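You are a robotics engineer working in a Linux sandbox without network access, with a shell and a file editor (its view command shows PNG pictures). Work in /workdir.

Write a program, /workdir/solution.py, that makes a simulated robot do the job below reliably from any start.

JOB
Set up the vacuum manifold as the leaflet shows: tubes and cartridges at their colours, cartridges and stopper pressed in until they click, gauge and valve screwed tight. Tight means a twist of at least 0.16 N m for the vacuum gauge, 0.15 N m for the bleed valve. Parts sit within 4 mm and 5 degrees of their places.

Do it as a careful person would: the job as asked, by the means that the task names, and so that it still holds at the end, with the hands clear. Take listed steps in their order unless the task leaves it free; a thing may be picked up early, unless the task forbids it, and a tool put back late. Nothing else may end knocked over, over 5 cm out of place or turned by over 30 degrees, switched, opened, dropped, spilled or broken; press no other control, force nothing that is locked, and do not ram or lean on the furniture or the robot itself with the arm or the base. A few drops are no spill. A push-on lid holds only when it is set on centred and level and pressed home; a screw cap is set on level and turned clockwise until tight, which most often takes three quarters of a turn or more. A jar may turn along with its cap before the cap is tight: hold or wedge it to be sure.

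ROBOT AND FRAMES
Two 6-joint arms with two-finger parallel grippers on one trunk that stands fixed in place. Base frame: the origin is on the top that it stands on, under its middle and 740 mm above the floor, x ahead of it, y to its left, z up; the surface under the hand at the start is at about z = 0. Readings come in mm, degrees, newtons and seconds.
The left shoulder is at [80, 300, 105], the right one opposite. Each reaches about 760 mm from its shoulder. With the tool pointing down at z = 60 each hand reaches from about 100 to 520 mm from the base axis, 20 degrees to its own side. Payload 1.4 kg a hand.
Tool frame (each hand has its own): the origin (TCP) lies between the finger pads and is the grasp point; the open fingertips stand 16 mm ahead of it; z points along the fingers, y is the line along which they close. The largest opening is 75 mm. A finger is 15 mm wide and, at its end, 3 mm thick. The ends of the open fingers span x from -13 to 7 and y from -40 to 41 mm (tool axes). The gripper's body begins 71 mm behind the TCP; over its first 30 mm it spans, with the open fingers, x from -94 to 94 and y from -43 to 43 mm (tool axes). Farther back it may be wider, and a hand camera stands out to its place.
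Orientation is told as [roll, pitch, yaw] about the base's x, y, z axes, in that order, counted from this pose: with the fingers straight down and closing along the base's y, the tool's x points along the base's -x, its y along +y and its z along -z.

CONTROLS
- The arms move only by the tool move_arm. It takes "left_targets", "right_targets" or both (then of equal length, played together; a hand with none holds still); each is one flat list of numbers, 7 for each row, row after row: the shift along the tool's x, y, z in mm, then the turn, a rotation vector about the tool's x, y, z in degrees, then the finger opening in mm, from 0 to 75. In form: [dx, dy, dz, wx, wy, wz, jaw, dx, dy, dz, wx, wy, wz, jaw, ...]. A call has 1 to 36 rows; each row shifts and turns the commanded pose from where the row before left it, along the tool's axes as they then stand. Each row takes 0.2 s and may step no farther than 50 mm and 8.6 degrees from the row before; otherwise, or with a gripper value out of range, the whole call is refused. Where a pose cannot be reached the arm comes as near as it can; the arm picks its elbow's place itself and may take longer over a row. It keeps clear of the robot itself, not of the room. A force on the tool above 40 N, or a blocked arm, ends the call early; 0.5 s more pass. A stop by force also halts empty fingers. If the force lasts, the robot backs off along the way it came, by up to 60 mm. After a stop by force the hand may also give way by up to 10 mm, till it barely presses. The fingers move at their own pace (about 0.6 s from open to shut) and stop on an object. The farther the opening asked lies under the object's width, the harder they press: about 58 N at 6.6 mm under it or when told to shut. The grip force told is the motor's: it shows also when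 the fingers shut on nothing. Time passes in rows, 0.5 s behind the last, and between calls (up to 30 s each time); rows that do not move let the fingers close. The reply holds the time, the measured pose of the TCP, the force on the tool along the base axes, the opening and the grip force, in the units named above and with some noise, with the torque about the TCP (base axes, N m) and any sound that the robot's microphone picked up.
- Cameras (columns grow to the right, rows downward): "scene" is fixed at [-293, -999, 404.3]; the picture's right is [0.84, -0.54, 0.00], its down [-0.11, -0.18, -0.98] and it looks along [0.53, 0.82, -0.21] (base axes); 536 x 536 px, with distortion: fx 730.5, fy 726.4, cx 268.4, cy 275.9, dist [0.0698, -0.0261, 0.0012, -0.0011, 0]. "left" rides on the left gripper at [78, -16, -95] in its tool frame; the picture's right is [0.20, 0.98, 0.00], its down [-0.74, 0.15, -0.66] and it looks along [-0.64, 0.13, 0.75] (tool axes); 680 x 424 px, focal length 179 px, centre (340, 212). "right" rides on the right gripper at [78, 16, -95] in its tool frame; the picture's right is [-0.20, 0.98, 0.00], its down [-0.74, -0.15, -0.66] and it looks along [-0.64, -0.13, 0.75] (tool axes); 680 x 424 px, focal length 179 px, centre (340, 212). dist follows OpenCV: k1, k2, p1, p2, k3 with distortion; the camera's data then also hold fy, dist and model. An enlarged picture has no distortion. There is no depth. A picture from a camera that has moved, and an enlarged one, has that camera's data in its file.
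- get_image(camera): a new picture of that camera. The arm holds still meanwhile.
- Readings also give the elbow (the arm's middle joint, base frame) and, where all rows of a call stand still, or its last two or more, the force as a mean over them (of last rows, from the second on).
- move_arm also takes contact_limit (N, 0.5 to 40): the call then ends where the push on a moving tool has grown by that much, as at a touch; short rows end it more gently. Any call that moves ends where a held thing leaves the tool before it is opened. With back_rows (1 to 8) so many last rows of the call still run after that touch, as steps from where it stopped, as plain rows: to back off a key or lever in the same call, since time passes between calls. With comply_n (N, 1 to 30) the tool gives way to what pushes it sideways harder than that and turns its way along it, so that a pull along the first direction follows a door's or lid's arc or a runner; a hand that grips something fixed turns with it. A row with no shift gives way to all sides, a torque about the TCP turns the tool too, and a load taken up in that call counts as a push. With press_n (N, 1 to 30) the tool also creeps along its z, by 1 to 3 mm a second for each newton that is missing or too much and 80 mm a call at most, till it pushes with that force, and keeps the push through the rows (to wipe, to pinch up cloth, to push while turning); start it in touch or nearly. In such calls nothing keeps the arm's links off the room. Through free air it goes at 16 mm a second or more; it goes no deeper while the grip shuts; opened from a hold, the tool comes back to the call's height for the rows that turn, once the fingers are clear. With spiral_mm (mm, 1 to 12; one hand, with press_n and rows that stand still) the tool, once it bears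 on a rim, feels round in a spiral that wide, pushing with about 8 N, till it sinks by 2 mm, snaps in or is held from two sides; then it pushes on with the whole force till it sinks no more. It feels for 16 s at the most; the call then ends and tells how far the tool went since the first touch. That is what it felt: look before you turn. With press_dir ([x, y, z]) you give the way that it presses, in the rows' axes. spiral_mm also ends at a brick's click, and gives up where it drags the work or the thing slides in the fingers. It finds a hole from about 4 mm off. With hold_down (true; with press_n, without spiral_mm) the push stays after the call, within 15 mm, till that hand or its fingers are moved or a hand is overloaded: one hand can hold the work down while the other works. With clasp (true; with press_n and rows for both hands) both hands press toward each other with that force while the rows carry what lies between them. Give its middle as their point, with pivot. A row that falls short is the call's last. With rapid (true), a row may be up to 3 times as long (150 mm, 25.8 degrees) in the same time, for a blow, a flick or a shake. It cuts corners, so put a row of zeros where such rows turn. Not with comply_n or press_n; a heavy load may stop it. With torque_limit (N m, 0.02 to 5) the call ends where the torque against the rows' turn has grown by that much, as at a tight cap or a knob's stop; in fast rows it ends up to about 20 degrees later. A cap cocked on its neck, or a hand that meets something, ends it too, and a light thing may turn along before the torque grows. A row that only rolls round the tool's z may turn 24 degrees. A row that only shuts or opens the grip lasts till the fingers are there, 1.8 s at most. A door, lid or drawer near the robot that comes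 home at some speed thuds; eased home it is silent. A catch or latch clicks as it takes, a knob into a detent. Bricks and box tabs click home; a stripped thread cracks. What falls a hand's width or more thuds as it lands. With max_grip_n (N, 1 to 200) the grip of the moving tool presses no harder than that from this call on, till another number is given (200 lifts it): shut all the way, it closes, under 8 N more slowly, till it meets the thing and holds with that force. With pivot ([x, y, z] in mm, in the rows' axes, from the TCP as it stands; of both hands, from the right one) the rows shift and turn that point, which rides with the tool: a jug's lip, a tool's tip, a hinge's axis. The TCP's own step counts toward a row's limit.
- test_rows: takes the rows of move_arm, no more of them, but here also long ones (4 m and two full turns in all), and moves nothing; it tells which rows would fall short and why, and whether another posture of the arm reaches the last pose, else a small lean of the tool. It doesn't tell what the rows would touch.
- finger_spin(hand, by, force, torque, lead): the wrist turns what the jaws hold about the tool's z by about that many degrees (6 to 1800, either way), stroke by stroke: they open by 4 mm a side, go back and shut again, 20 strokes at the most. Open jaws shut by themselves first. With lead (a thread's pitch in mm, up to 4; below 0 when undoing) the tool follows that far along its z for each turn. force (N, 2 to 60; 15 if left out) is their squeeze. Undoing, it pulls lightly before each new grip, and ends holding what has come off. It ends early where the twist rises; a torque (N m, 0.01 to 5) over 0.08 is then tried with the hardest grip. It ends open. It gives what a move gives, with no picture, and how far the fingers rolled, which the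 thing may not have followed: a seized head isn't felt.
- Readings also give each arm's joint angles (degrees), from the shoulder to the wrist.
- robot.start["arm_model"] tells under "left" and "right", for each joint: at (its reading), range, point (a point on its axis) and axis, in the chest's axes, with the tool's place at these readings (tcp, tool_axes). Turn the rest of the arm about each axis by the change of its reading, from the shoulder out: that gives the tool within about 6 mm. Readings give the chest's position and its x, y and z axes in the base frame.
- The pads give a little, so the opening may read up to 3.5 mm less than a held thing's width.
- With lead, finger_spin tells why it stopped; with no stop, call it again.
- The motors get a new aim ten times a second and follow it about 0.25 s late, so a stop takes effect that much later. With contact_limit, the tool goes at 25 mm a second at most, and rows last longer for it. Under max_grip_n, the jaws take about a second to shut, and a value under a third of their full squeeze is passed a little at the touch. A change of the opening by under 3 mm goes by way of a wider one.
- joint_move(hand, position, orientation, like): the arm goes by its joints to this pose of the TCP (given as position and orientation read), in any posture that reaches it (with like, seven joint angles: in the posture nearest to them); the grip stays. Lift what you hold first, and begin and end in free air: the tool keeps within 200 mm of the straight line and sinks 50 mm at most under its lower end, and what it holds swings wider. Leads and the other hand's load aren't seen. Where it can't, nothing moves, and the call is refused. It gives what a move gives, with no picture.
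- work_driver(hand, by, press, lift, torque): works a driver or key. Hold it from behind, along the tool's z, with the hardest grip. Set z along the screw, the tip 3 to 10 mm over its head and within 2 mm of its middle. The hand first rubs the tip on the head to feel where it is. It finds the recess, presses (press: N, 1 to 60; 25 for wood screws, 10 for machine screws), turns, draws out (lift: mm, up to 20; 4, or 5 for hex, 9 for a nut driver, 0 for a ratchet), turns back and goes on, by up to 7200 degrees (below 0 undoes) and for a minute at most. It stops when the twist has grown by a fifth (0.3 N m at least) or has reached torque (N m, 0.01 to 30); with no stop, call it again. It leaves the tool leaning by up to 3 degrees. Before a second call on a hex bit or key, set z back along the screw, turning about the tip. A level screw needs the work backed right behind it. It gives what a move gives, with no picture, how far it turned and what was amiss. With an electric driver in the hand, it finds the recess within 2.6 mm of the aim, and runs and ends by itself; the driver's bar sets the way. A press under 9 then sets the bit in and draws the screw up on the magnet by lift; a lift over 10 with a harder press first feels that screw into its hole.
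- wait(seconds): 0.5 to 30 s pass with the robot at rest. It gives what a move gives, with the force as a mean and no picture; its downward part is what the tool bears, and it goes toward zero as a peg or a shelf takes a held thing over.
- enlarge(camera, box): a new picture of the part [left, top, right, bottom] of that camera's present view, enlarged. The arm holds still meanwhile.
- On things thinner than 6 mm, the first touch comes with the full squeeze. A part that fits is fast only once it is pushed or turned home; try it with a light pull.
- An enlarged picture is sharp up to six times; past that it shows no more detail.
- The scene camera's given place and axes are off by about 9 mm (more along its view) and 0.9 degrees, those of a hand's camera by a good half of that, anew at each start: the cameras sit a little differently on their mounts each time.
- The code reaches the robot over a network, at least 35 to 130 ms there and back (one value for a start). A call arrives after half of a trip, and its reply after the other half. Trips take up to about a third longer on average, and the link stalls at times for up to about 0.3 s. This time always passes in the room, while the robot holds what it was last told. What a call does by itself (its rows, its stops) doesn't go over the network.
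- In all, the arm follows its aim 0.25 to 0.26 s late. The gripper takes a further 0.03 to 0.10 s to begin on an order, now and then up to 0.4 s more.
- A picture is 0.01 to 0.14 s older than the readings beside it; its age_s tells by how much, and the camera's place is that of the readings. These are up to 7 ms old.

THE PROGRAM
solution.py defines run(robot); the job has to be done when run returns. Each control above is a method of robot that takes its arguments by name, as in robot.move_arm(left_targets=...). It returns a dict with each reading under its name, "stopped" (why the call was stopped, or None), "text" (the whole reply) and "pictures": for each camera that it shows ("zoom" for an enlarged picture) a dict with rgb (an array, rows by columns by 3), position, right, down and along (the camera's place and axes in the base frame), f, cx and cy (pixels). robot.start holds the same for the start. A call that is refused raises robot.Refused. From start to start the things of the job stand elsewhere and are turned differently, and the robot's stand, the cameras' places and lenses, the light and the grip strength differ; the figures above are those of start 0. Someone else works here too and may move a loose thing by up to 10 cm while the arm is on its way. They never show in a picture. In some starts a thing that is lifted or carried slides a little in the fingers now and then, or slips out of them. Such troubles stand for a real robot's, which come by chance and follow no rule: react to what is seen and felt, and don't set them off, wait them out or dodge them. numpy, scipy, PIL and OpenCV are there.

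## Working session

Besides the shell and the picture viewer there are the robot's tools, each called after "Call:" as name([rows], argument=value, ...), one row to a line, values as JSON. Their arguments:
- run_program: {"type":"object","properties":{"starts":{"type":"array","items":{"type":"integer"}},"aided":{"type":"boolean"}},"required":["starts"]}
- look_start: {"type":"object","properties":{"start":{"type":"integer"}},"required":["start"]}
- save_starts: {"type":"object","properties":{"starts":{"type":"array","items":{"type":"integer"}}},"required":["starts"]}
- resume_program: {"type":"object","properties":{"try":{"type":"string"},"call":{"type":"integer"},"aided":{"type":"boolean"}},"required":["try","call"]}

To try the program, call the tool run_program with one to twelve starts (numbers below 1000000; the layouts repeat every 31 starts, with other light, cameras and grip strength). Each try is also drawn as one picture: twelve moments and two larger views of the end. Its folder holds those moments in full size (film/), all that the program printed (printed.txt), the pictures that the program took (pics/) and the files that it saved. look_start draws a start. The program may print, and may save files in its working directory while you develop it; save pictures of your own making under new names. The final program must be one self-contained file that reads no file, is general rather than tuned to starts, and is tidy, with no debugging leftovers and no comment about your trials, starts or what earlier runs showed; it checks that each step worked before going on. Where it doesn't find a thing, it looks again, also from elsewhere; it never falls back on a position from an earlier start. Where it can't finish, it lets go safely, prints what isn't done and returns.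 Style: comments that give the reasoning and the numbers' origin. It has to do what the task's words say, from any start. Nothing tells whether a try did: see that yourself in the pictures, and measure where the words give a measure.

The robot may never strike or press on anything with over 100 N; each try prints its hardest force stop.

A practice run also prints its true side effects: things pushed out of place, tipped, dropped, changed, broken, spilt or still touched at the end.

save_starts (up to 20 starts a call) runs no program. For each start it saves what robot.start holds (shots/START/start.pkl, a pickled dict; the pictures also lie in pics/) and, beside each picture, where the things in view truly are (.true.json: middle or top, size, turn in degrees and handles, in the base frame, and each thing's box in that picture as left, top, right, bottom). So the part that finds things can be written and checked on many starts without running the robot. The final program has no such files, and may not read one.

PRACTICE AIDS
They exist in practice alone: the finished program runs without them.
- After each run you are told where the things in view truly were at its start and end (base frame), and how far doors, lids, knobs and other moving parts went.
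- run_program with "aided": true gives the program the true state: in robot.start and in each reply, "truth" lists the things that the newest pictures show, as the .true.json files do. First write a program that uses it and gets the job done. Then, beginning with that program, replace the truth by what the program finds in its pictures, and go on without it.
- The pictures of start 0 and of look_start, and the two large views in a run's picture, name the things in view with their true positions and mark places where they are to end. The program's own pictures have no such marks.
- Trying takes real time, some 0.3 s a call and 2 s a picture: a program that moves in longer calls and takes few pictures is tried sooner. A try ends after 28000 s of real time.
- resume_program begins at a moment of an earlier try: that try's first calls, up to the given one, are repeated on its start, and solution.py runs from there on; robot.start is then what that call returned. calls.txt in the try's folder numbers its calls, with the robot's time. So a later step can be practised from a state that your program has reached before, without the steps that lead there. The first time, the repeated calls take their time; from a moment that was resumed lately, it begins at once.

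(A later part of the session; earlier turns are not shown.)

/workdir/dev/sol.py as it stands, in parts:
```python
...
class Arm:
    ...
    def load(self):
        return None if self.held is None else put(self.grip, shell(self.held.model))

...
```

Call:
run_program(starts=[83,88,30,62,63,64,65,66,67,68,69,70])

```text
start 83: the program ran to its end; ended at 1902 s after 1184 calls; force stops 0; side effects: none; picture: runs/047_start83/film.png
truly, at the start (base frame, mm): collection rack middle [315.0, 335.0, 53.0], turned 19.0 degrees; manifold lid middle [360.0, 501.0, 22.0], turned -168.0 degrees; red collection tube middle [430.0, -205.0, 54.0], turned -87.0 degrees; stopcock middle [84.0, -148.0, 6.0], turned -155.0 degrees; yellow collection tube middle [434.0, -293.0, 54.0], turned -87.0 degrees; stopcock middle [471.0, 76.0, 6.0], turned 58.0 degrees; green collection tube middle [426.0, -118.0, 54.0], turned -87.0 degrees; stopcock middle [509.0, -154.0, 6.0], turned 79.0 degrees; blue collection tube middle [432.0, -249.0, 54.0], turned -87.0 degrees; stopcock middle [333.0, -227.0, 10.0], turned -179.0 degrees; purple collection tube middle [428.0, -162.0, 54.0], turned -87.0 degrees; red cartridge middle [384.0, -252.0, 42.0], turned 93.0 degrees; yellow cartridge middle [378.0, -120.0, 42.0], turned 93.0 degrees; green cartridge middle [354.0, -281.0, 9.0], turned -179.0 degrees; blue cartridge middle [380.0, -164.0, 42.0], turned 93.0 degrees; purple cartridge middle [382.0, -208.0, 42.0], turned 93.0 degrees
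truly, at the end (base frame, mm): collection rack middle [325.0, 107.0, 61.0], turned -90.0 degrees; manifold lid middle [328.0, 109.0, 138.0], turned -90.0 degrees; stopcock middle [309.0, 194.0, 140.0], turned -89.0 degrees; stopcock middle [309.0, 126.0, 140.0], turned -91.0 degrees; stopcock middle [309.0, 92.0, 140.0], turned -90.0 degrees; stopcock middle [309.0, 160.0, 140.0], turned -90.0 degrees; stopcock middle [309.0, 58.0, 140.0], turned -87.0 degrees; red cartridge middle [309.0, 194.0, 194.0], turned 149.0 degrees; yellow cartridge middle [309.0, 161.0, 194.0], turned 42.0 degrees; green cartridge middle [308.0, 126.0, 194.0], turned -90.0 degrees; blue cartridge middle [309.0, 92.0, 194.0], turned 110.0 degrees; purple cartridge middle [309.0, 57.0, 194.0], turned 169.0 degrees; port stopper middle [309.0, 24.0, 136.0], turned 90.0 degrees; vacuum gauge middle [352.0, 185.0, 150.0], turned 70.0 degrees; bleed valve middle [352.0, 33.0, 153.0], turned 90.0 degrees; rotor cross middle [327.0, -515.0, 17.0], turned -86.0 degrees
the gauge is tight at 0.34 N m
the valve is tight at 0.35 N m
the stopper has clicked
trying anew: the stopper does not show where it was left
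trying anew: the stopcock does not show where it was left
trying anew: the right arm cannot reach there
trying anew: the stopcock does not show where it was left
the red cartridge has clicked
the blue cartridge has clicked
the purple cartridge has clicked
the yellow cartridge has clicked
trying anew: the green cartridge was missed by the fingers
trying anew: no grip takes the green cartridge
trying anew: the green cartridge cannot be taken where it seems to be
trying anew: no grip takes the green cartridge
trying anew: no grip takes the green cartridge
trying anew: the green cartridge cannot be taken where it seems to be
trying anew: the green cartridge was missed by the fingers
trying anew: the green cartridge was missed by the fingers
trying anew: the green cartridge was missed by the fingers
the green cartridge has clicked
the manifold is set up

start 88: the program ran to its end; ended at 1659 s after 1100 calls; force stops 0; side effects: none; picture: runs/047_start88/film.png
truly, at the start (base frame, mm): collection rack middle [241.0, 470.0, 53.0], turned -92.0 degrees; manifold lid middle [424.0, 492.0, 22.0], turned 82.0 degrees; red collection tube middle [462.0, -73.0, 54.0], turned -90.0 degrees; stopcock middle [206.0, 271.0, 6.0], turned -111.0 degrees; yellow collection tube middle [463.0, -161.0, 54.0], turned -90.0 degrees; stopcock middle [338.0, -10.0, 6.0], turned -144.0 degrees; green collection tube middle [462.0, 15.0, 54.0], turned -90.0 degrees; stopcock middle [336.0, -153.0, 6.0], turned 132.0 degrees; blue collection tube middle [463.0, -117.0, 54.0], turned -90.0 degrees; stopcock middle [204.0, -223.0, 6.0], turned 79.0 degrees; purple collection tube middle [462.0, -29.0, 54.0], turned -90.0 degrees; stopcock middle [130.0, 88.0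, 6.0], turned -95.0 degrees; red cartridge middle [415.0, -117.0, 42.0], turned 90.0 degrees; yellow cartridge middle [465.0, 89.0, 9.0], turned -60.0 degrees; green cartridge middle [337.0, -241.0, 9.0], turned -169.0 degrees; blue cartridge middle [414.0, -29.0, 42.0], turned 90.0 degrees
truly, at the end (base frame, mm): collection rack middle [327.0, 207.0, 61.0], turned -90.0 degrees; manifold lid middle [328.0, 209.0, 138.0], turned -90.0 degrees; stopcock middle [309.0, 226.0, 140.0], turned -91.0 degrees; stopcock middle [309.0, 158.0, 140.0], turned -88.0 degrees; green collection tube middle [308.0, 224.0, 61.0], turned -21.0 degrees; stopcock middle [309.0, 260.0, 140.0], turned -88.0 degrees; blue collection tube middle [308.0, 191.0, 61.0], turned -71.0 degrees; stopcock middle [309.0, 294.0, 140.0], turned -89.0 degrees; purple collection tube middle [308.0, 156.0, 61.0], turned -20.0 degrees; stopcock middle [309.0, 192.0, 140.0], turned -89.0 degrees; red cartridge middle [309.0, 294.0, 194.0], turned 111.0 degrees; yellow cartridge middle [309.0, 260.0, 194.0], turned 98.0 degrees; green cartridge middle [308.0, 226.0, 194.0], turned 100.0 degrees; blue cartridge middle [309.0, 192.0, 194.0], turned 80.0 degrees; purple cartridge middle [309.0, 159.0, 194.0], turned 60.0 degrees; port stopper middle [309.0, 124.0, 136.0], turned 132.0 degrees
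the valve is tight at 0.47 N m
the gauge is tight at 0.65 N m
trying anew: the stopper slipped out of the fingers
trying anew: the stopcock does not show where it was left
the stopper has clicked
the red cartridge has clicked
the blue cartridge has clicked
the purple cartridge has clicked
the yellow cartridge has clicked
the green cartridge has clicked
the manifold is set up

start 30: the program ran to its end; ended at 1571 s after 1168 calls; force stops 0; side effects: none; picture: runs/047_start30/film.png
truly, at the start (base frame, mm): collection rack middle [136.0, 705.0, 53.0], turned -93.0 degrees; manifold lid middle [479.0, 855.0, 22.0], turned 176.0 degrees; stopcock middle [174.0, 275.0, 6.0], turned 49.0 degrees; yellow collection tube middle [458.0, 126.0, 54.0], turned -101.0 degrees; green collection tube middle [491.0, 299.0, 54.0], turned -101.0 degrees; stopcock middle [147.0, 387.0, 6.0], turned -162.0 degrees; blue collection tube middle [466.0, 169.0, 54.0], turned -101.0 degrees; stopcock middle [460.0, 417.0, 6.0], turned 70.0 degrees; purple collection tube middle [483.0, 255.0, 54.0], turned -101.0 degrees; stopcock middle [206.0, 412.0, 6.0], turned 50.0 degrees; red cartridge middle [419.0, 178.0, 42.0], turned 79.0 degrees; yellow cartridge middle [357.0, 304.0, 9.0], turned 168.0 degrees; green cartridge middle [360.0, 56.0, 9.0], turned 115.0 degrees; blue cartridge middle [436.0, 265.0, 42.0], turned 79.0 degrees; purple cartridge middle [427.0, 221.0, 42.0], turned 79.0 degrees; port stopper middle [204.0, 36.0, 8.0], turned 100.0 degrees
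truly, at the end (base frame, mm): collection rack middle [329.0, 511.0, 61.0], turned -90.0 degrees; manifold lid middle [328.0, 511.0, 138.0], turned -90.0 degrees; red collection tube middle [310.0, 596.0, 61.0], turned -19.0 degrees; stopcock middle [309.0, 494.0, 140.0], turned -91.0 degrees; yellow collection tube middle [311.0, 563.0, 61.0], turned -40.0 degrees; stopcock middle [309.0, 528.0, 140.0], turned -89.0 degrees; green collection tube middle [311.0, 529.0, 61.0], turned -160.0 degrees; stopcock middle [309.0, 596.0, 140.0], turned -90.0 degrees; blue collection tube middle [310.0, 494.0, 61.0], turned -91.0 degrees; stopcock middle [309.0, 460.0, 140.0], turned -90.0 degrees; purple collection tube middle [310.0, 461.0, 61.0], turned -150.0 degrees; stopcock middle [309.0, 562.0, 140.0], turned -91.0 degrees; red cartridge middle [309.0, 596.0, 194.0], turned 130.0 degrees; yellow cartridge middle [309.0, 562.0, 194.0], turned 101.0 degrees; green cartridge middle [308.0, 528.0, 194.0], turned 92.0 degrees; blue cartridge middle [309.0, 494.0, 194.0], turned 91.0 degrees
trying anew: the lid does not show at its place
trying anew: the lid does not show where it was left
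the valve is tight at 0.51 N m
the gauge is tight at 0.37 N m
the stopper has clicked
trying anew: the stopcock does not show where it was left
trying anew: the stopcock does not show where it was left
trying anew: the right arm has no clear way
trying anew: the stopcock does not show at its place
trying anew: something holds the left hand back
the red cartridge has clicked
the blue cartridge has clicked
the purple cartridge has clicked
the yellow cartridge has clicked
the green cartridge has clicked
the manifold is set up

start 62: the program ran to its end; ended at 1981 s after 1387 calls; force stops 0; side effects: none; picture: runs/047_start62/film.png
truly, at the start (base frame, mm): collection rack middle [262.0, 383.0, 53.0], turned 164.0 degrees; manifold lid middle [505.0, 549.0, 22.0], turned -128.0 degrees; red collection tube middle [465.0, -123.0, 54.0], turned -88.0 degrees; stopcock middle [482.0, 124.0, 6.0], turned 168.0 degrees; yellow collection tube middle [467.0, -211.0, 54.0], turned -88.0 degrees; green collection tube middle [462.0, -35.0, 54.0], turned -88.0 degrees; stopcock middle [546.0, -252.0, 6.0], turned -108.0 degrees; blue collection tube middle [466.0, -167.0, 54.0], turned -88.0 degrees; stopcock middle [139.0, 120.0, 6.0], turned -85.0 degrees; purple collection tube middle [463.0, -79.0, 54.0], turned -88.0 degrees; stopcock middle [277.0, -309.0, 6.0], turned -55.0 degrees; red cartridge middle [418.0, -169.0, 42.0], turned 92.0 degrees; yellow cartridge middle [484.0, 32.0, 9.0], turned -110.0 degrees; green cartridge middle [369.0, -304.0, 9.0], turned -113.0 degrees; blue cartridge middle [415.0, -81.0, 42.0], turned 92.0 degrees; purple cartridge middle [417.0, -125.0, 42.0], turned 92.0 degrees
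truly, at the end (base frame, mm): collection rack middle [327.0, 158.0, 61.0], turned -90.0 degrees; manifold lid middle [328.0, 160.0, 138.0], turned -90.0 degrees; stopcock middle [310.0, 246.0, 140.0], turned -89.0 degrees; stopcock middle [310.0, 211.0, 140.0], turned -91.0 degrees; green collection tube middle [309.0, 175.0, 61.0], turned -59.0 degrees; stopcock middle [309.0, 177.0, 140.0], turned -91.0 degrees; blue collection tube middle [308.0, 141.0, 61.0], turned 32.0 degrees; stopcock middle [309.0, 143.0, 140.0], turned -89.0 degrees; purple collection tube middle [308.0, 108.0, 61.0], turned -12.0 degrees; stopcock middle [309.0, 109.0, 140.0], turned -90.0 degrees; red cartridge middle [310.0, 245.0, 194.0], turned 129.0 degrees; yellow cartridge middle [309.0, 211.0, 194.0], turned -171.0 degrees; green cartridge middle [308.0, 175.0, 195.0], turned 98.0 degrees; blue cartridge middle [309.0, 143.0, 194.0], turned 69.0 degrees; purple cartridge middle [309.0, 110.0, 194.0], turned 60.0 degrees; port stopper middle [309.0, 75.0, 136.0], turned 88.0 degrees
trying anew: the rack slipped out of the fingers
trying anew: the rack slipped out of the fingers
the gauge is tight at 0.49 N m
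the valve is tight at 0.28 N m
trying anew: the left arm cannot reach there
the stopper has clicked
trying anew: the right arm has no clear way
trying anew: the stopcock was missed by the fingers
trying anew: the right arm was stopped: out of reach
trying anew: the stopcock does not show at its place
trying anew: the stopcock does not show at its place
the red cartridge has clicked
the purple cartridge has clicked
the blue cartridge has clicked
trying anew: the yellow cartridge does not show at its place
the green cartridge has clicked
trying anew: the green cartridge does not show where it was left
the yellow cartridge has clicked
trying anew: the stopper does not show at its place
trying anew: the stopcock does not show at its place
trying anew: the blue cartridge does not show at its place
the manifold is set up

start 63: the program ran to its end; ended at 1675 s after 1124 calls; force stops 0; side effects: none; picture: runs/047_start63/film.png
truly, at the start (base frame, mm): collection rack middle [288.0, 434.0, 53.0], turned 108.0 degrees; manifold lid middle [453.0, 384.0, 22.0], turned -86.0 degrees; red collection tube middle [497.0, -148.0, 54.0], turned -87.0 degrees; stopcock middle [140.0, 101.0, 6.0], turned 93.0 degrees; yellow collection tube middle [501.0, -235.0, 54.0], turned -87.0 degrees; stopcock middle [461.0, 157.0, 6.0], turned 125.0 degrees; green collection tube middle [493.0, -60.0, 54.0], turned -87.0 degrees; stopcock middle [524.0, -324.0, 6.0], turned 64.0 degrees; blue collection tube middle [499.0, -191.0, 54.0], turned -87.0 degrees; stopcock middle [135.0, -186.0, 6.0], turned -40.0 degrees; purple collection tube middle [495.0, -104.0, 54.0], turned -87.0 degrees; red cartridge middle [451.0, -194.0, 42.0], turned 93.0 degrees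; yellow cartridge middle [419.0, 18.0, 9.0], turned -179.0 degrees; green cartridge middle [379.0, -294.0, 9.0], turned -89.0 degrees; blue cartridge middle [447.0, -106.0, 42.0], turned 93.0 degrees; purple cartridge middle [449.0, -150.0, 42.0], turned 93.0 degrees
truly, at the end (base frame, mm): collection rack middle [325.0, 110.0, 61.0], turned -90.0 degrees; manifold lid middle [328.0, 110.0, 138.0], turned -90.0 degrees; red collection tube middle [306.0, 196.0, 61.0], turned -20.0 degrees; stopcock middle [309.0, 162.0, 140.0], turned -91.0 degrees; yellow collection tube middle [306.0, 161.0, 61.0], turned -57.0 degrees; stopcock middle [309.0, 94.0, 140.0], turned -90.0 degrees; green collection tube middle [306.0, 127.0, 61.0], turned -31.0 degrees; stopcock middle [309.0, 60.0, 140.0], turned -90.0 degrees; blue collection tube middle [306.0, 94.0, 61.0], turned -10.0 degrees; stopcock middle [309.0, 196.0, 140.0], turned -90.0 degrees; purple collection tube middle [306.0, 60.0, 61.0], turned -40.0 degrees; stopcock middle [309.0, 128.0, 140.0], turned -88.0 degrees; red cartridge middle [309.0, 195.0, 194.0], turned 149.0 degrees; yellow cartridge middle [308.0, 162.0, 195.0], turned 103.0 degrees; green cartridge middle [308.0, 128.0, 194.0], turned 87.0 degrees; blue cartridge middle [309.0, 93.0, 194.0], turned 91.0 degrees
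the gauge is tight at 0.45 N m
the valve is tight at 0.42 N m
the stopper has clicked
the red cartridge has clicked
the purple cartridge has clicked
the blue cartridge has clicked
the yellow cartridge has clicked
the green cartridge has clicked
the manifold is set up

start 64: the program ran to its end; ended at 1504 s after 1049 calls; force stops 0; side effects: none; picture: runs/047_start64/film.png
truly, at the start (base frame, mm): collection rack middle [235.0, 253.0, 53.0], turned -83.0 degrees; manifold lid middle [427.0, 267.0, 22.0], turned 72.0 degrees; red collection tube middle [446.0, -270.0, 54.0], turned -90.0 degrees; stopcock middle [506.0, -125.0, 6.0], turned 15.0 degrees; yellow collection tube middle [446.0, -358.0, 54.0], turned -90.0 degrees; green collection tube middle [446.0, -182.0, 54.0], turned -90.0 degrees; blue collection tube middle [446.0, -314.0, 54.0], turned -90.0 degrees; purple collection tube middle [446.0, -226.0, 54.0], turned -90.0 degrees; stopcock middle [418.0, 25.0, 6.0], turned -50.0 degrees; red cartridge middle [398.0, -314.0, 42.0], turned 90.0 degrees; yellow cartridge middle [379.0, -140.0, 9.0], turned -120.0 degrees; green cartridge middle [483.0, -410.0, 9.0], turned 118.0 degrees; blue cartridge middle [398.0, -226.0, 42.0], turned 90.0 degrees; purple cartridge middle [398.0, -270.0, 42.0], turned 90.0 degrees; port stopper middle [243.0, -422.0, 8.0], turned 113.0 degrees; vacuum gauge middle [284.0, -198.0, 42.0], turned 91.0 degrees
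truly, at the end (base frame, mm): collection rack middle [328.0, 12.0, 61.0], turned -90.0 degrees; manifold lid middle [328.0, 9.0, 138.0], turned -90.0 degrees; red collection tube middle [308.0, 97.0, 61.0], turned -10.0 degrees; stopcock middle [309.0, 26.0, 140.0], turned -91.0 degrees; stopcock middle [309.0, -42.0, 140.0], turned -89.0 degrees; green collection tube middle [309.0, 29.0, 61.0], turned -49.0 degrees; stopcock middle [309.0, 94.0, 140.0], turned -88.0 degrees; blue collection tube middle [309.0, -6.0, 61.0], turned 30.0 degrees; stopcock middle [308.0, 60.0, 140.0], turned -92.0 degrees; purple collection tube middle [310.0, -39.0, 61.0], turned -29.0 degrees; stopcock middle [309.0, -8.0, 140.0], turned -91.0 degrees; red cartridge middle [309.0, 94.0, 194.0], turned 159.0 degrees; yellow cartridge middle [306.0, 60.0, 194.0], turned 83.0 degrees; green cartridge middle [307.0, 26.0, 194.0], turned 101.0 degrees; blue cartridge middle [309.0, -8.0, 194.0], turned 110.0 degrees; purple cartridge middle [308.0, -43.0, 194.0], turned 159.0 degrees
the gauge is tight at 0.38 N m
the valve is tight at 0.31 N m
the stopper has clicked
the red cartridge has clicked
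the blue cartridge has clicked
the purple cartridge has clicked
the yellow cartridge has clicked
the green cartridge has clicked
the manifold is set up

start 65: the program ran to its end; ended at 1693 s after 1114 calls; force stops 0; side effects: none; picture: runs/047_start65/film.png
truly, at the start (base frame, mm): collection rack middle [187.0, 524.0, 53.0], turned -135.0 degrees; manifold lid middle [404.0, 504.0, 22.0], turned -97.0 degrees; red collection tube middle [487.0, 14.0, 54.0], turned -95.0 degrees; stopcock middle [476.0, 272.0, 6.0], turned 158.0 degrees; yellow collection tube middle [479.0, -73.0, 54.0], turned -95.0 degrees; green collection tube middle [495.0, 102.0, 54.0], turned -95.0 degrees; stopcock middle [586.0, -144.0, 6.0], turned 44.0 degrees; blue collection tube middle [483.0, -29.0, 54.0], turned -95.0 degrees; stopcock middle [164.0, -91.0, 6.0], turned 37.0 degrees; purple collection tube middle [491.0, 58.0, 54.0], turned -95.0 degrees; stopcock middle [489.0, -168.0, 6.0], turned 14.0 degrees; red cartridge middle [362.0, -119.0, 9.0], turned -26.0 degrees; yellow cartridge middle [353.0, 22.0, 9.0], turned 163.0 degrees; green cartridge middle [352.0, -250.0, 9.0], turned 141.0 degrees; blue cartridge middle [444.0, 63.0, 42.0], turned 85.0 degrees; purple cartridge middle [382.0, 54.0, 9.0], turned 22.0 degrees
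truly, at the end (base frame, mm): collection rack middle [329.0, 211.0, 61.0], turned -90.0 degrees; manifold lid middle [328.0, 209.0, 138.0], turned -90.0 degrees; red collection tube middle [310.0, 296.0, 61.0], turned -169.0 degrees; stopcock middle [309.0, 260.0, 140.0], turned -91.0 degrees; stopcock middle [309.0, 226.0, 140.0], turned -89.0 degrees; green collection tube middle [310.0, 228.0, 61.0], turned -109.0 degrees; stopcock middle [309.0, 192.0, 140.0], turned -89.0 degrees; blue collection tube middle [310.0, 194.0, 61.0], turned -19.0 degrees; stopcock middle [309.0, 158.0, 140.0], turned -90.0 degrees; purple collection tube middle [310.0, 159.0, 61.0], turned -99.0 degrees; stopcock middle [309.0, 294.0, 140.0], turned -88.0 degrees; red cartridge middle [308.0, 295.0, 194.0], turned 61.0 degrees; yellow cartridge middle [308.0, 260.0, 194.0], turned 63.0 degrees; green cartridge middle [309.0, 226.0, 194.0], turned 123.0 degrees; blue cartridge middle [309.0, 192.0, 194.0], turned 150.0 degrees; purple cartridge middle [308.0, 158.0, 194.0], turned 10.0 degrees
the gauge is tight at 0.38 N m
the valve is tight at 0.39 N m
trying anew: the stopcock was missed by the fingers
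the stopper has clicked
trying anew: the stopper does not show where it was left
trying anew: something holds the right hand back
trying anew: the stopcock does not show at its place
trying anew: the stopcock does not show at its place
the blue cartridge has clicked
the red cartridge has clicked
the green cartridge has clicked
the purple cartridge has clicked
the yellow cartridge has clicked
the manifold is set up

start 66: the program ran to its end; ended at 1698 s after 1225 calls; force stops 0; side effects: none; picture: runs/047_start66/film.png
truly, at the start (base frame, mm): collection rack middle [241.0, 400.0, 53.0], turned -129.0 degrees; manifold lid middle [431.0, 387.0, 22.0], turned -79.0 degrees; red collection tube middle [446.0, -170.0, 54.0], turned -90.0 degrees; stopcock middle [175.0, 177.0, 6.0], turned 147.0 degrees; yellow collection tube middle [446.0, -258.0, 54.0], turned -90.0 degrees; stopcock middle [157.0, -265.0, 6.0], turned -121.0 degrees; green collection tube middle [446.0, -82.0, 54.0], turned -90.0 degrees; stopcock middle [537.0, -165.0, 6.0], turned -15.0 degrees; blue collection tube middle [446.0, -214.0, 54.0], turned -90.0 degrees; purple collection tube middle [446.0, -126.0, 54.0], turned -90.0 degrees; red cartridge middle [398.0, -214.0, 42.0], turned 90.0 degrees; yellow cartridge middle [398.0, -82.0, 42.0], turned 90.0 degrees; green cartridge middle [412.0, -351.0, 9.0], turned -133.0 degrees; blue cartridge middle [355.0, -150.0, 9.0], turned 5.0 degrees; purple cartridge middle [398.0, -170.0, 42.0], turned 90.0 degrees; port stopper middle [253.0, -328.0, 8.0], turned -65.0 degrees
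truly, at the end (base frame, mm): collection rack middle [329.0, 109.0, 61.0], turned -90.0 degrees; manifold lid middle [328.0, 109.0, 138.0], turned -90.0 degrees; red collection tube middle [309.0, 194.0, 61.0], turned 41.0 degrees; stopcock middle [309.0, 126.0, 140.0], turned -90.0 degrees; yellow collection tube middle [310.0, 160.0, 61.0], turned -127.0 degrees; stopcock middle [309.0, 194.0, 140.0], turned -91.0 degrees; green collection tube middle [310.0, 125.0, 61.0], turned -50.0 degrees; stopcock middle [309.0, 92.0, 140.0], turned -92.0 degrees; blue collection tube middle [309.0, 92.0, 61.0], turned 70.0 degrees; stopcock middle [309.0, 160.0, 140.0], turned -90.0 degrees; purple collection tube middle [310.0, 58.0, 61.0], turned 1.0 degrees; stopcock middle [309.0, 58.0, 140.0], turned -90.0 degrees; red cartridge middle [307.0, 195.0, 194.0], turned 100.0 degrees; yellow cartridge middle [309.0, 160.0, 194.0], turned 71.0 degrees; green cartridge middle [309.0, 126.0, 194.0], turned 93.0 degrees; blue cartridge middle [308.0, 92.0, 194.0], turned 62.0 degrees
the gauge is tight at 0.52 N m
the valve is tight at 0.48 N m
trying anew: the stopcock does not show at its place
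the stopper has clicked
trying anew: the stopper does not show where it was left
the red cartridge has clicked
the purple cartridge has clicked
the yellow cartridge has clicked
the blue cartridge has clicked
the green cartridge has clicked
trying anew: the green cartridge does not show at its place
the manifold is set up

start 67: the program ran to its end; ended at 1868 s after 1269 calls; force stops 0; side effects: none; picture: runs/047_start67/film.png
truly, at the start (base frame, mm): collection rack middle [263.0, 102.0, 53.0], turned -6.0 degrees; manifold lid middle [346.0, 277.0, 22.0], turned -153.0 degrees; red collection tube middle [446.0, -370.0, 54.0], turned -90.0 degrees; stopcock middle [99.0, -473.0, 6.0], turned -27.0 degrees; yellow collection tube middle [446.0, -458.0, 54.0], turned -90.0 degrees; stopcock middle [169.0, -218.0, 6.0], turned 110.0 degrees; green collection tube middle [446.0, -282.0, 54.0], turned -90.0 degrees; stopcock middle [114.0, -404.0, 6.0], turned -63.0 degrees; blue collection tube middle [446.0, -414.0, 54.0], turned -90.0 degrees; stopcock middle [506.0, -311.0, 6.0], turned 33.0 degrees; purple collection tube middle [446.0, -326.0, 54.0], turned -90.0 degrees; stopcock middle [341.0, -471.0, 6.0], turned -5.0 degrees; red cartridge middle [398.0, -414.0, 42.0], turned 90.0 degrees; yellow cartridge middle [433.0, -125.0, 9.0], turned 177.0 degrees; green cartridge middle [380.0, -536.0, 9.0], turned 171.0 degrees; blue cartridge middle [398.0, -326.0, 42.0], turned 90.0 degrees
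truly, at the end (base frame, mm): collection rack middle [325.0, -93.0, 61.0], turned -90.0 degrees; manifold lid middle [328.0, -89.0, 138.0], turned -90.0 degrees; stopcock middle [309.0, -38.0, 140.0], turned -91.0 degrees; stopcock middle [309.0, -4.0, 140.0], turned -89.0 degrees; stopcock middle [309.0, -140.0, 140.0], turned -90.0 degrees; stopcock middle [309.0, -106.0, 140.0], turned -91.0 degrees; stopcock middle [309.0, -72.0, 140.0], turned -90.0 degrees; red cartridge middle [309.0, -4.0, 194.0], turned 101.0 degrees; yellow cartridge middle [308.0, -38.0, 194.0], turned 76.0 degrees; green cartridge middle [308.0, -73.0, 194.0], turned -56.0 degrees; blue cartridge middle [309.0, -106.0, 194.0], turned 83.0 degrees; purple cartridge middle [309.0, -140.0, 194.0], turned 138.0 degrees; port stopper middle [309.0, -174.0, 136.0], turned 92.0 degrees; vacuum gauge middle [352.0, -13.0, 150.0], turned 70.0 degrees; bleed valve middle [352.0, -165.0, 153.0], turned -52.0 degrees; fittings block middle [270.0, -370.0, 13.0], turned -90.0 degrees
the gauge is tight at 0.50 N m
trying anew: the valve was missed by the fingers
trying anew: the valve was missed by the fingers
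the valve is tight at 0.46 N m
the stopper has clicked
trying anew: the stopper does not show where it was left
the red cartridge has clicked
the blue cartridge has clicked
the green cartridge has clicked
the yellow cartridge has clicked
trying anew: the purple cartridge does not show at its place
the purple cartridge has clicked
the manifold is set up

start 68: the program ran to its end; ended at 1685 s after 1121 calls; force stops 0; side effects: none; picture: runs/047_start68/film.png
truly, at the start (base frame, mm): collection rack middle [195.0, 449.0, 53.0], turned 70.0 degrees; manifold lid middle [443.0, 391.0, 22.0], turned -89.0 degrees; red collection tube middle [446.0, -170.0, 54.0], turned -90.0 degrees; stopcock middle [295.0, 266.0, 6.0], turned -166.0 degrees; yellow collection tube middle [446.0, -258.0, 54.0], turned -90.0 degrees; stopcock middle [187.0, 267.0, 6.0], turned -97.0 degrees; green collection tube middle [446.0, -82.0, 54.0], turned -90.0 degrees; stopcock middle [566.0, -152.0, 6.0], turned 175.0 degrees; blue collection tube middle [446.0, -214.0, 54.0], turned -90.0 degrees; stopcock middle [348.0, -33.0, 6.0], turned 10.0 degrees; purple collection tube middle [446.0, -126.0, 54.0], turned -90.0 degrees; red cartridge middle [398.0, -214.0, 42.0], turned 90.0 degrees; yellow cartridge middle [473.0, 1.0, 9.0], turned -119.0 degrees; green cartridge middle [382.0, -343.0, 9.0], turned 39.0 degrees; blue cartridge middle [398.0, -126.0, 42.0], turned 90.0 degrees; purple cartridge middle [398.0, -170.0, 42.0], turned 90.0 degrees
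truly, at the end (base frame, mm): collection rack middle [326.0, 109.0, 61.0], turned -90.0 degrees; manifold lid middle [328.0, 109.0, 138.0], turned -90.0 degrees; red collection tube middle [307.0, 195.0, 61.0], turned -20.0 degrees; stopcock middle [309.0, 194.0, 140.0], turned -90.0 degrees; yellow collection tube middle [306.0, 160.0, 61.0], turned 10.0 degrees; stopcock middle [309.0, 160.0, 140.0], turned -91.0 degrees; green collection tube middle [307.0, 126.0, 61.0], turned -70.0 degrees; stopcock middle [309.0, 58.0, 140.0], turned -91.0 degrees; blue collection tube middle [307.0, 93.0, 61.0], turned 10.0 degrees; stopcock middle [309.0, 92.0, 140.0], turned -92.0 degrees; purple collection tube middle [306.0, 59.0, 61.0], turned -30.0 degrees; stopcock middle [309.0, 126.0, 140.0], turned -91.0 degrees; red cartridge middle [309.0, 195.0, 194.0], turned 90.0 degrees; yellow cartridge middle [308.0, 160.0, 194.0], turned 143.0 degrees; green cartridge middle [308.0, 126.0, 194.0], turned 88.0 degrees; blue cartridge middle [309.0, 92.0, 194.0], turned 119.0 degrees
the gauge is tight at 0.58 N m
the valve is tight at 0.40 N m
trying anew: the stopcock was missed by the fingers
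the stopper has clicked
trying anew: the stopcock does not show where it was left
the red cartridge has clicked
the blue cartridge has clicked
the purple cartridge has clicked
the yellow cartridge has clicked
the green cartridge has clicked
the manifold is set up

start 69: the program ran to its end; ended at 1748 s after 1164 calls; force stops 0; side effects: none; picture: runs/047_start69/film.png
truly, at the start (base frame, mm): collection rack middle [148.0, 127.0, 53.0], turned 92.0 degrees; manifold lid middle [414.0, 250.0, 22.0], turned -33.0 degrees; red collection tube middle [477.0, -345.0, 54.0], turned -91.0 degrees; yellow collection tube middle [475.0, -433.0, 54.0], turned -91.0 degrees; stopcock middle [156.0, -238.0, 6.0], turned -106.0 degrees; green collection tube middle [478.0, -257.0, 54.0], turned -91.0 degrees; stopcock middle [107.0, -422.0, 6.0], turned 43.0 degrees; blue collection tube middle [476.0, -389.0, 54.0], turned -91.0 degrees; stopcock middle [99.0, -509.0, 6.0], turned 81.0 degrees; purple collection tube middle [477.0, -301.0, 54.0], turned -91.0 degrees; stopcock middle [436.0, -157.0, 6.0], turned -115.0 degrees; red cartridge middle [428.0, -388.0, 42.0], turned 89.0 degrees; yellow cartridge middle [363.0, -237.0, 9.0], turned -103.0 degrees; green cartridge middle [380.0, -519.0, 9.0], turned 22.0 degrees; blue cartridge middle [429.0, -300.0, 42.0], turned 89.0 degrees; purple cartridge middle [429.0, -344.0, 42.0], turned 89.0 degrees
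truly, at the end (base frame, mm): collection rack middle [328.0, -91.0, 61.0], turned -90.0 degrees; manifold lid middle [328.0, -89.0, 138.0], turned -90.0 degrees; stopcock middle [309.0, -73.0, 140.0], turned -90.0 degrees; stopcock middle [309.0, -140.0, 140.0], turned -91.0 degrees; stopcock middle [309.0, -106.0, 140.0], turned -89.0 degrees; stopcock middle [309.0, -4.0, 140.0], turned -89.0 degrees; stopcock middle [309.0, -38.0, 140.0], turned -90.0 degrees; yellow cartridge middle [308.0, -38.0, 194.0], turned 147.0 degrees; green cartridge middle [308.0, -72.0, 195.0], turned 101.0 degrees; blue cartridge middle [308.0, -106.0, 194.0], turned 119.0 degrees; purple cartridge middle [308.0, -140.0, 194.0], turned 108.0 degrees; port stopper middle [309.0, -174.0, 136.0], turned -177.0 degrees; vacuum gauge middle [352.0, -13.0, 150.0], turned 110.0 degrees; bleed valve middle [352.0, -165.0, 153.0], turned -180.0 degrees; fittings block middle [277.0, -370.0, 13.0], turned -90.0 degrees; cartridge block middle [453.0, -345.0, 19.0], turned -91.0 degrees
trying anew: the rack does not show at its place
the gauge is tight at 0.32 N m
the valve is tight at 0.40 N m
trying anew: the stopcock does not show at its place
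trying anew: the stopper slipped out of the fingers
trying anew: the left arm has no clear way
the stopper has clicked
the red cartridge has clicked
the blue cartridge has clicked
the purple cartridge has clicked
the yellow cartridge has clicked
the green cartridge has clicked
the manifold is set up

start 70: the program ran to its end; ended at 1862 s after 1170 calls; force stops 0; side effects: none; picture: runs/047_start70/film.png
truly, at the start (base frame, mm): collection rack middle [170.0, 111.0, 53.0], turned -59.0 degrees; manifold lid middle [432.0, 332.0, 22.0], turned -81.0 degrees; red collection tube middle [466.0, -301.0, 54.0], turned -94.0 degrees; stopcock middle [432.0, 26.0, 6.0], turned -99.0 degrees; yellow collection tube middle [460.0, -389.0, 54.0], turned -94.0 degrees; stopcock middle [444.0, -61.0, 6.0], turned 34.0 degrees; green collection tube middle [472.0, -213.0, 54.0], turned -94.0 degrees; stopcock middle [223.0, -65.0, 6.0], turned -49.0 degrees; blue collection tube middle [463.0, -345.0, 54.0], turned -94.0 degrees; stopcock middle [392.0, -213.0, 6.0], turned -6.0 degrees; purple collection tube middle [469.0, -257.0, 54.0], turned -94.0 degrees; stopcock middle [495.0, -162.0, 6.0], turned -118.0 degrees; red cartridge middle [327.0, -203.0, 31.0], turned 168.0 degrees; yellow cartridge middle [414.0, -151.0, 9.0], turned -92.0 degrees; green cartridge middle [412.0, -385.0, 42.0], turned 86.0 degrees; blue cartridge middle [421.0, -254.0, 42.0], turned 86.0 degrees
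truly, at the end (base frame, mm): collection rack middle [326.0, 8.0, 61.0], turned -90.0 degrees; manifold lid middle [328.0, 9.0, 138.0], turned -90.0 degrees; stopcock middle [309.0, 60.0, 140.0], turned -91.0 degrees; stopcock middle [309.0, 26.0, 140.0], turned -88.0 degrees; green collection tube middle [308.0, 25.0, 61.0], turned -20.0 degrees; stopcock middle [309.0, -42.0, 140.0], turned -90.0 degrees; blue collection tube middle [307.0, -10.0, 61.0], turned 81.0 degrees; stopcock middle [309.0, -8.0, 140.0], turned -90.0 degrees; purple collection tube middle [307.0, -43.0, 61.0], turned 40.0 degrees; stopcock middle [309.0, 94.0, 140.0], turned -91.0 degrees; red cartridge middle [307.0, 94.0, 194.0], turned -34.0 degrees; yellow cartridge middle [309.0, 60.0, 194.0], turned 90.0 degrees; green cartridge middle [309.0, 26.0, 194.0], turned 150.0 degrees; blue cartridge middle [309.0, -8.0, 194.0], turned 102.0 degrees; purple cartridge middle [309.0, -42.0, 194.0], turned 118.0 degrees; port stopper middle [309.0, -76.0, 136.0], turned 15.0 degrees
the gauge is tight at 0.58 N m
the valve is tight at 0.33 N m
trying anew: the stopcock slipped out of the fingers
trying anew: the stopcock does not show at its place
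trying anew: the stopcock does not show at its place
the stopper has clicked
the green cartridge has clicked
the blue cartridge has clicked
the purple cartridge has clicked
trying anew: the red cartridge does not show at its place
the yellow cartridge has clicked
trying anew: the red cartridge does not show where it was left
the red cartridge has clicked
the manifold is set up
```

```bash
cd /workdir; ls runs/047_start62 runs/047_start62/film; ls runs/047_start62/pics | tail -5; ls runs/047_start62/pics | wc -l; cmp solution.py runs/047_start62/solution.py && echo same
```

```text
runs/047_start62:
calls.txt
film
film.png
pics
printed.txt
solution.py

runs/047_start62/film:
00_0s.png
01_59s.png
02_111s.png
03_194s.png
04_325s.png
05_454s.png
06_701s.png
07_908s.png
08_1126s.png
09_1394s.png
10_1628s.png
11_1981s.png
984_zoom.png
986_zoom.json
986_zoom.png
989_zoom.json
989_zoom.png
962
same
```

View /workdir/runs/047_start62/film.png

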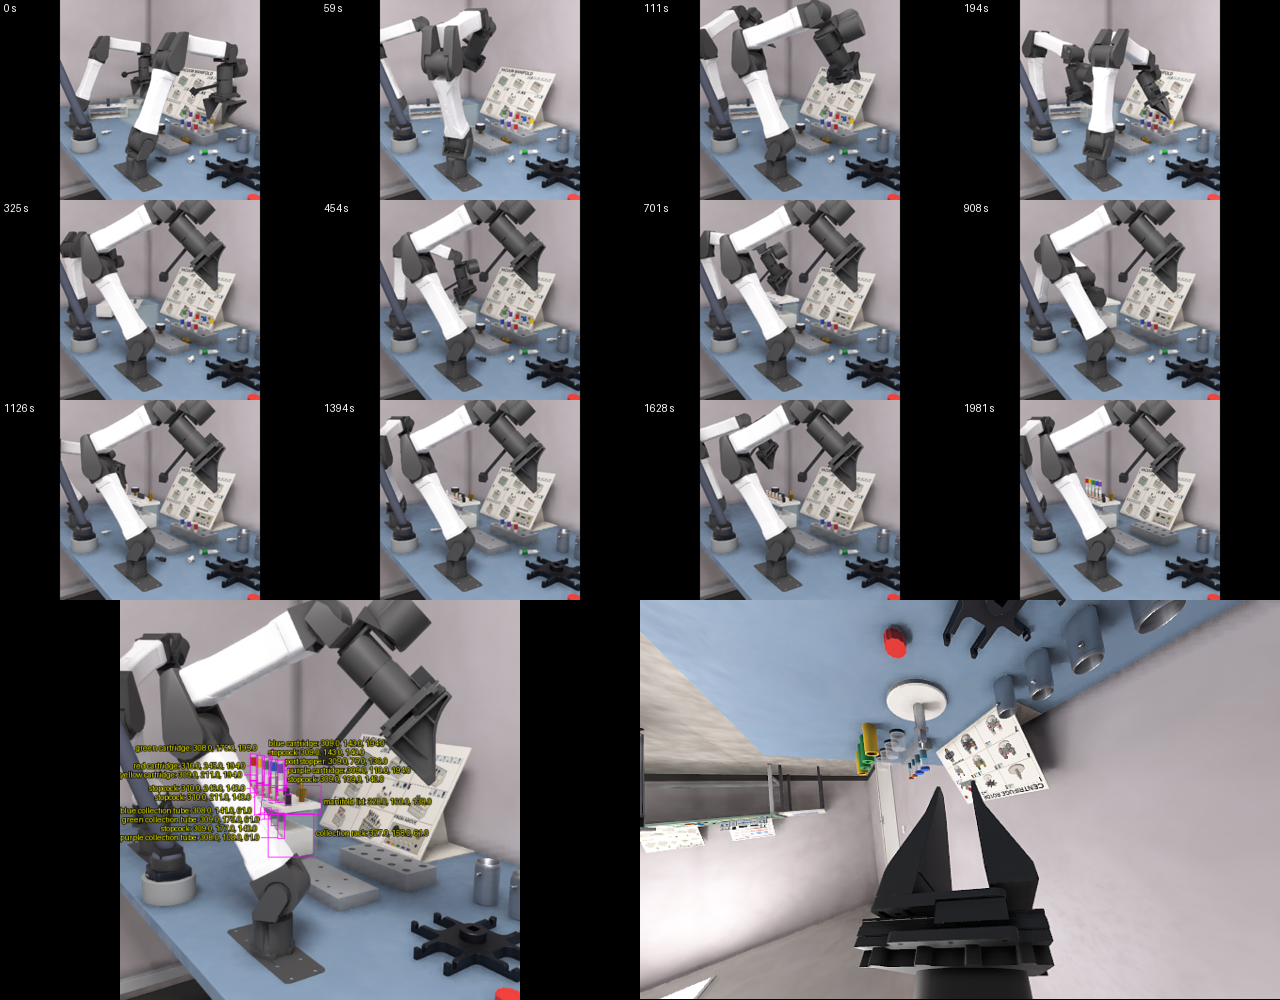

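```bash
cd /workdir; cat runs/047_start62/pics/989_zoom.json | head -c 900; echo; cat > /tmp/w/fin.py <<'E'
import glob,json,cv2,numpy as np,re,os
S=[83,88,30,62,63,64,65,66,67,68,69,70]
ims=[]
for s in S:
    fs=sorted(glob.glob(f'/workdir/runs/047_start{s}/pics/*_zoom.json'),key=lambda p:int(os.path.basename(p).split('_')[0]))
    last=fs[-2:]
    f=min(last,key=lambda p:json.load(open(p))['f'])
    im=cv2.imread(f[:-4]+'png'); cv2.putText(im,f"{s} #{os.path.basename(f).split('_')[0]}",(6,24),0,.8,(0,255,255),2); ims.append(im)
for k in range(2):
    a=ims[6*k:6*k+6]
    cv2.imwrite(f'/tmp/w/fin{k}.png',np.vstack([np.hstack(a[i:i+2]) for i in (0,2,4)]))
E
python3 /tmp/w/fin.py
```

```text
{"position": [182.5, 74.1, 149.6], "right": [0.0751, 0.9938, 0.0816], "down": [-0.2034, -0.0648, 0.977], "along": [0.9762, -0.09, 0.1973], "f": 525.4, "cx": 401.6, "cy": 370.3, "age_s": 0.049}
```

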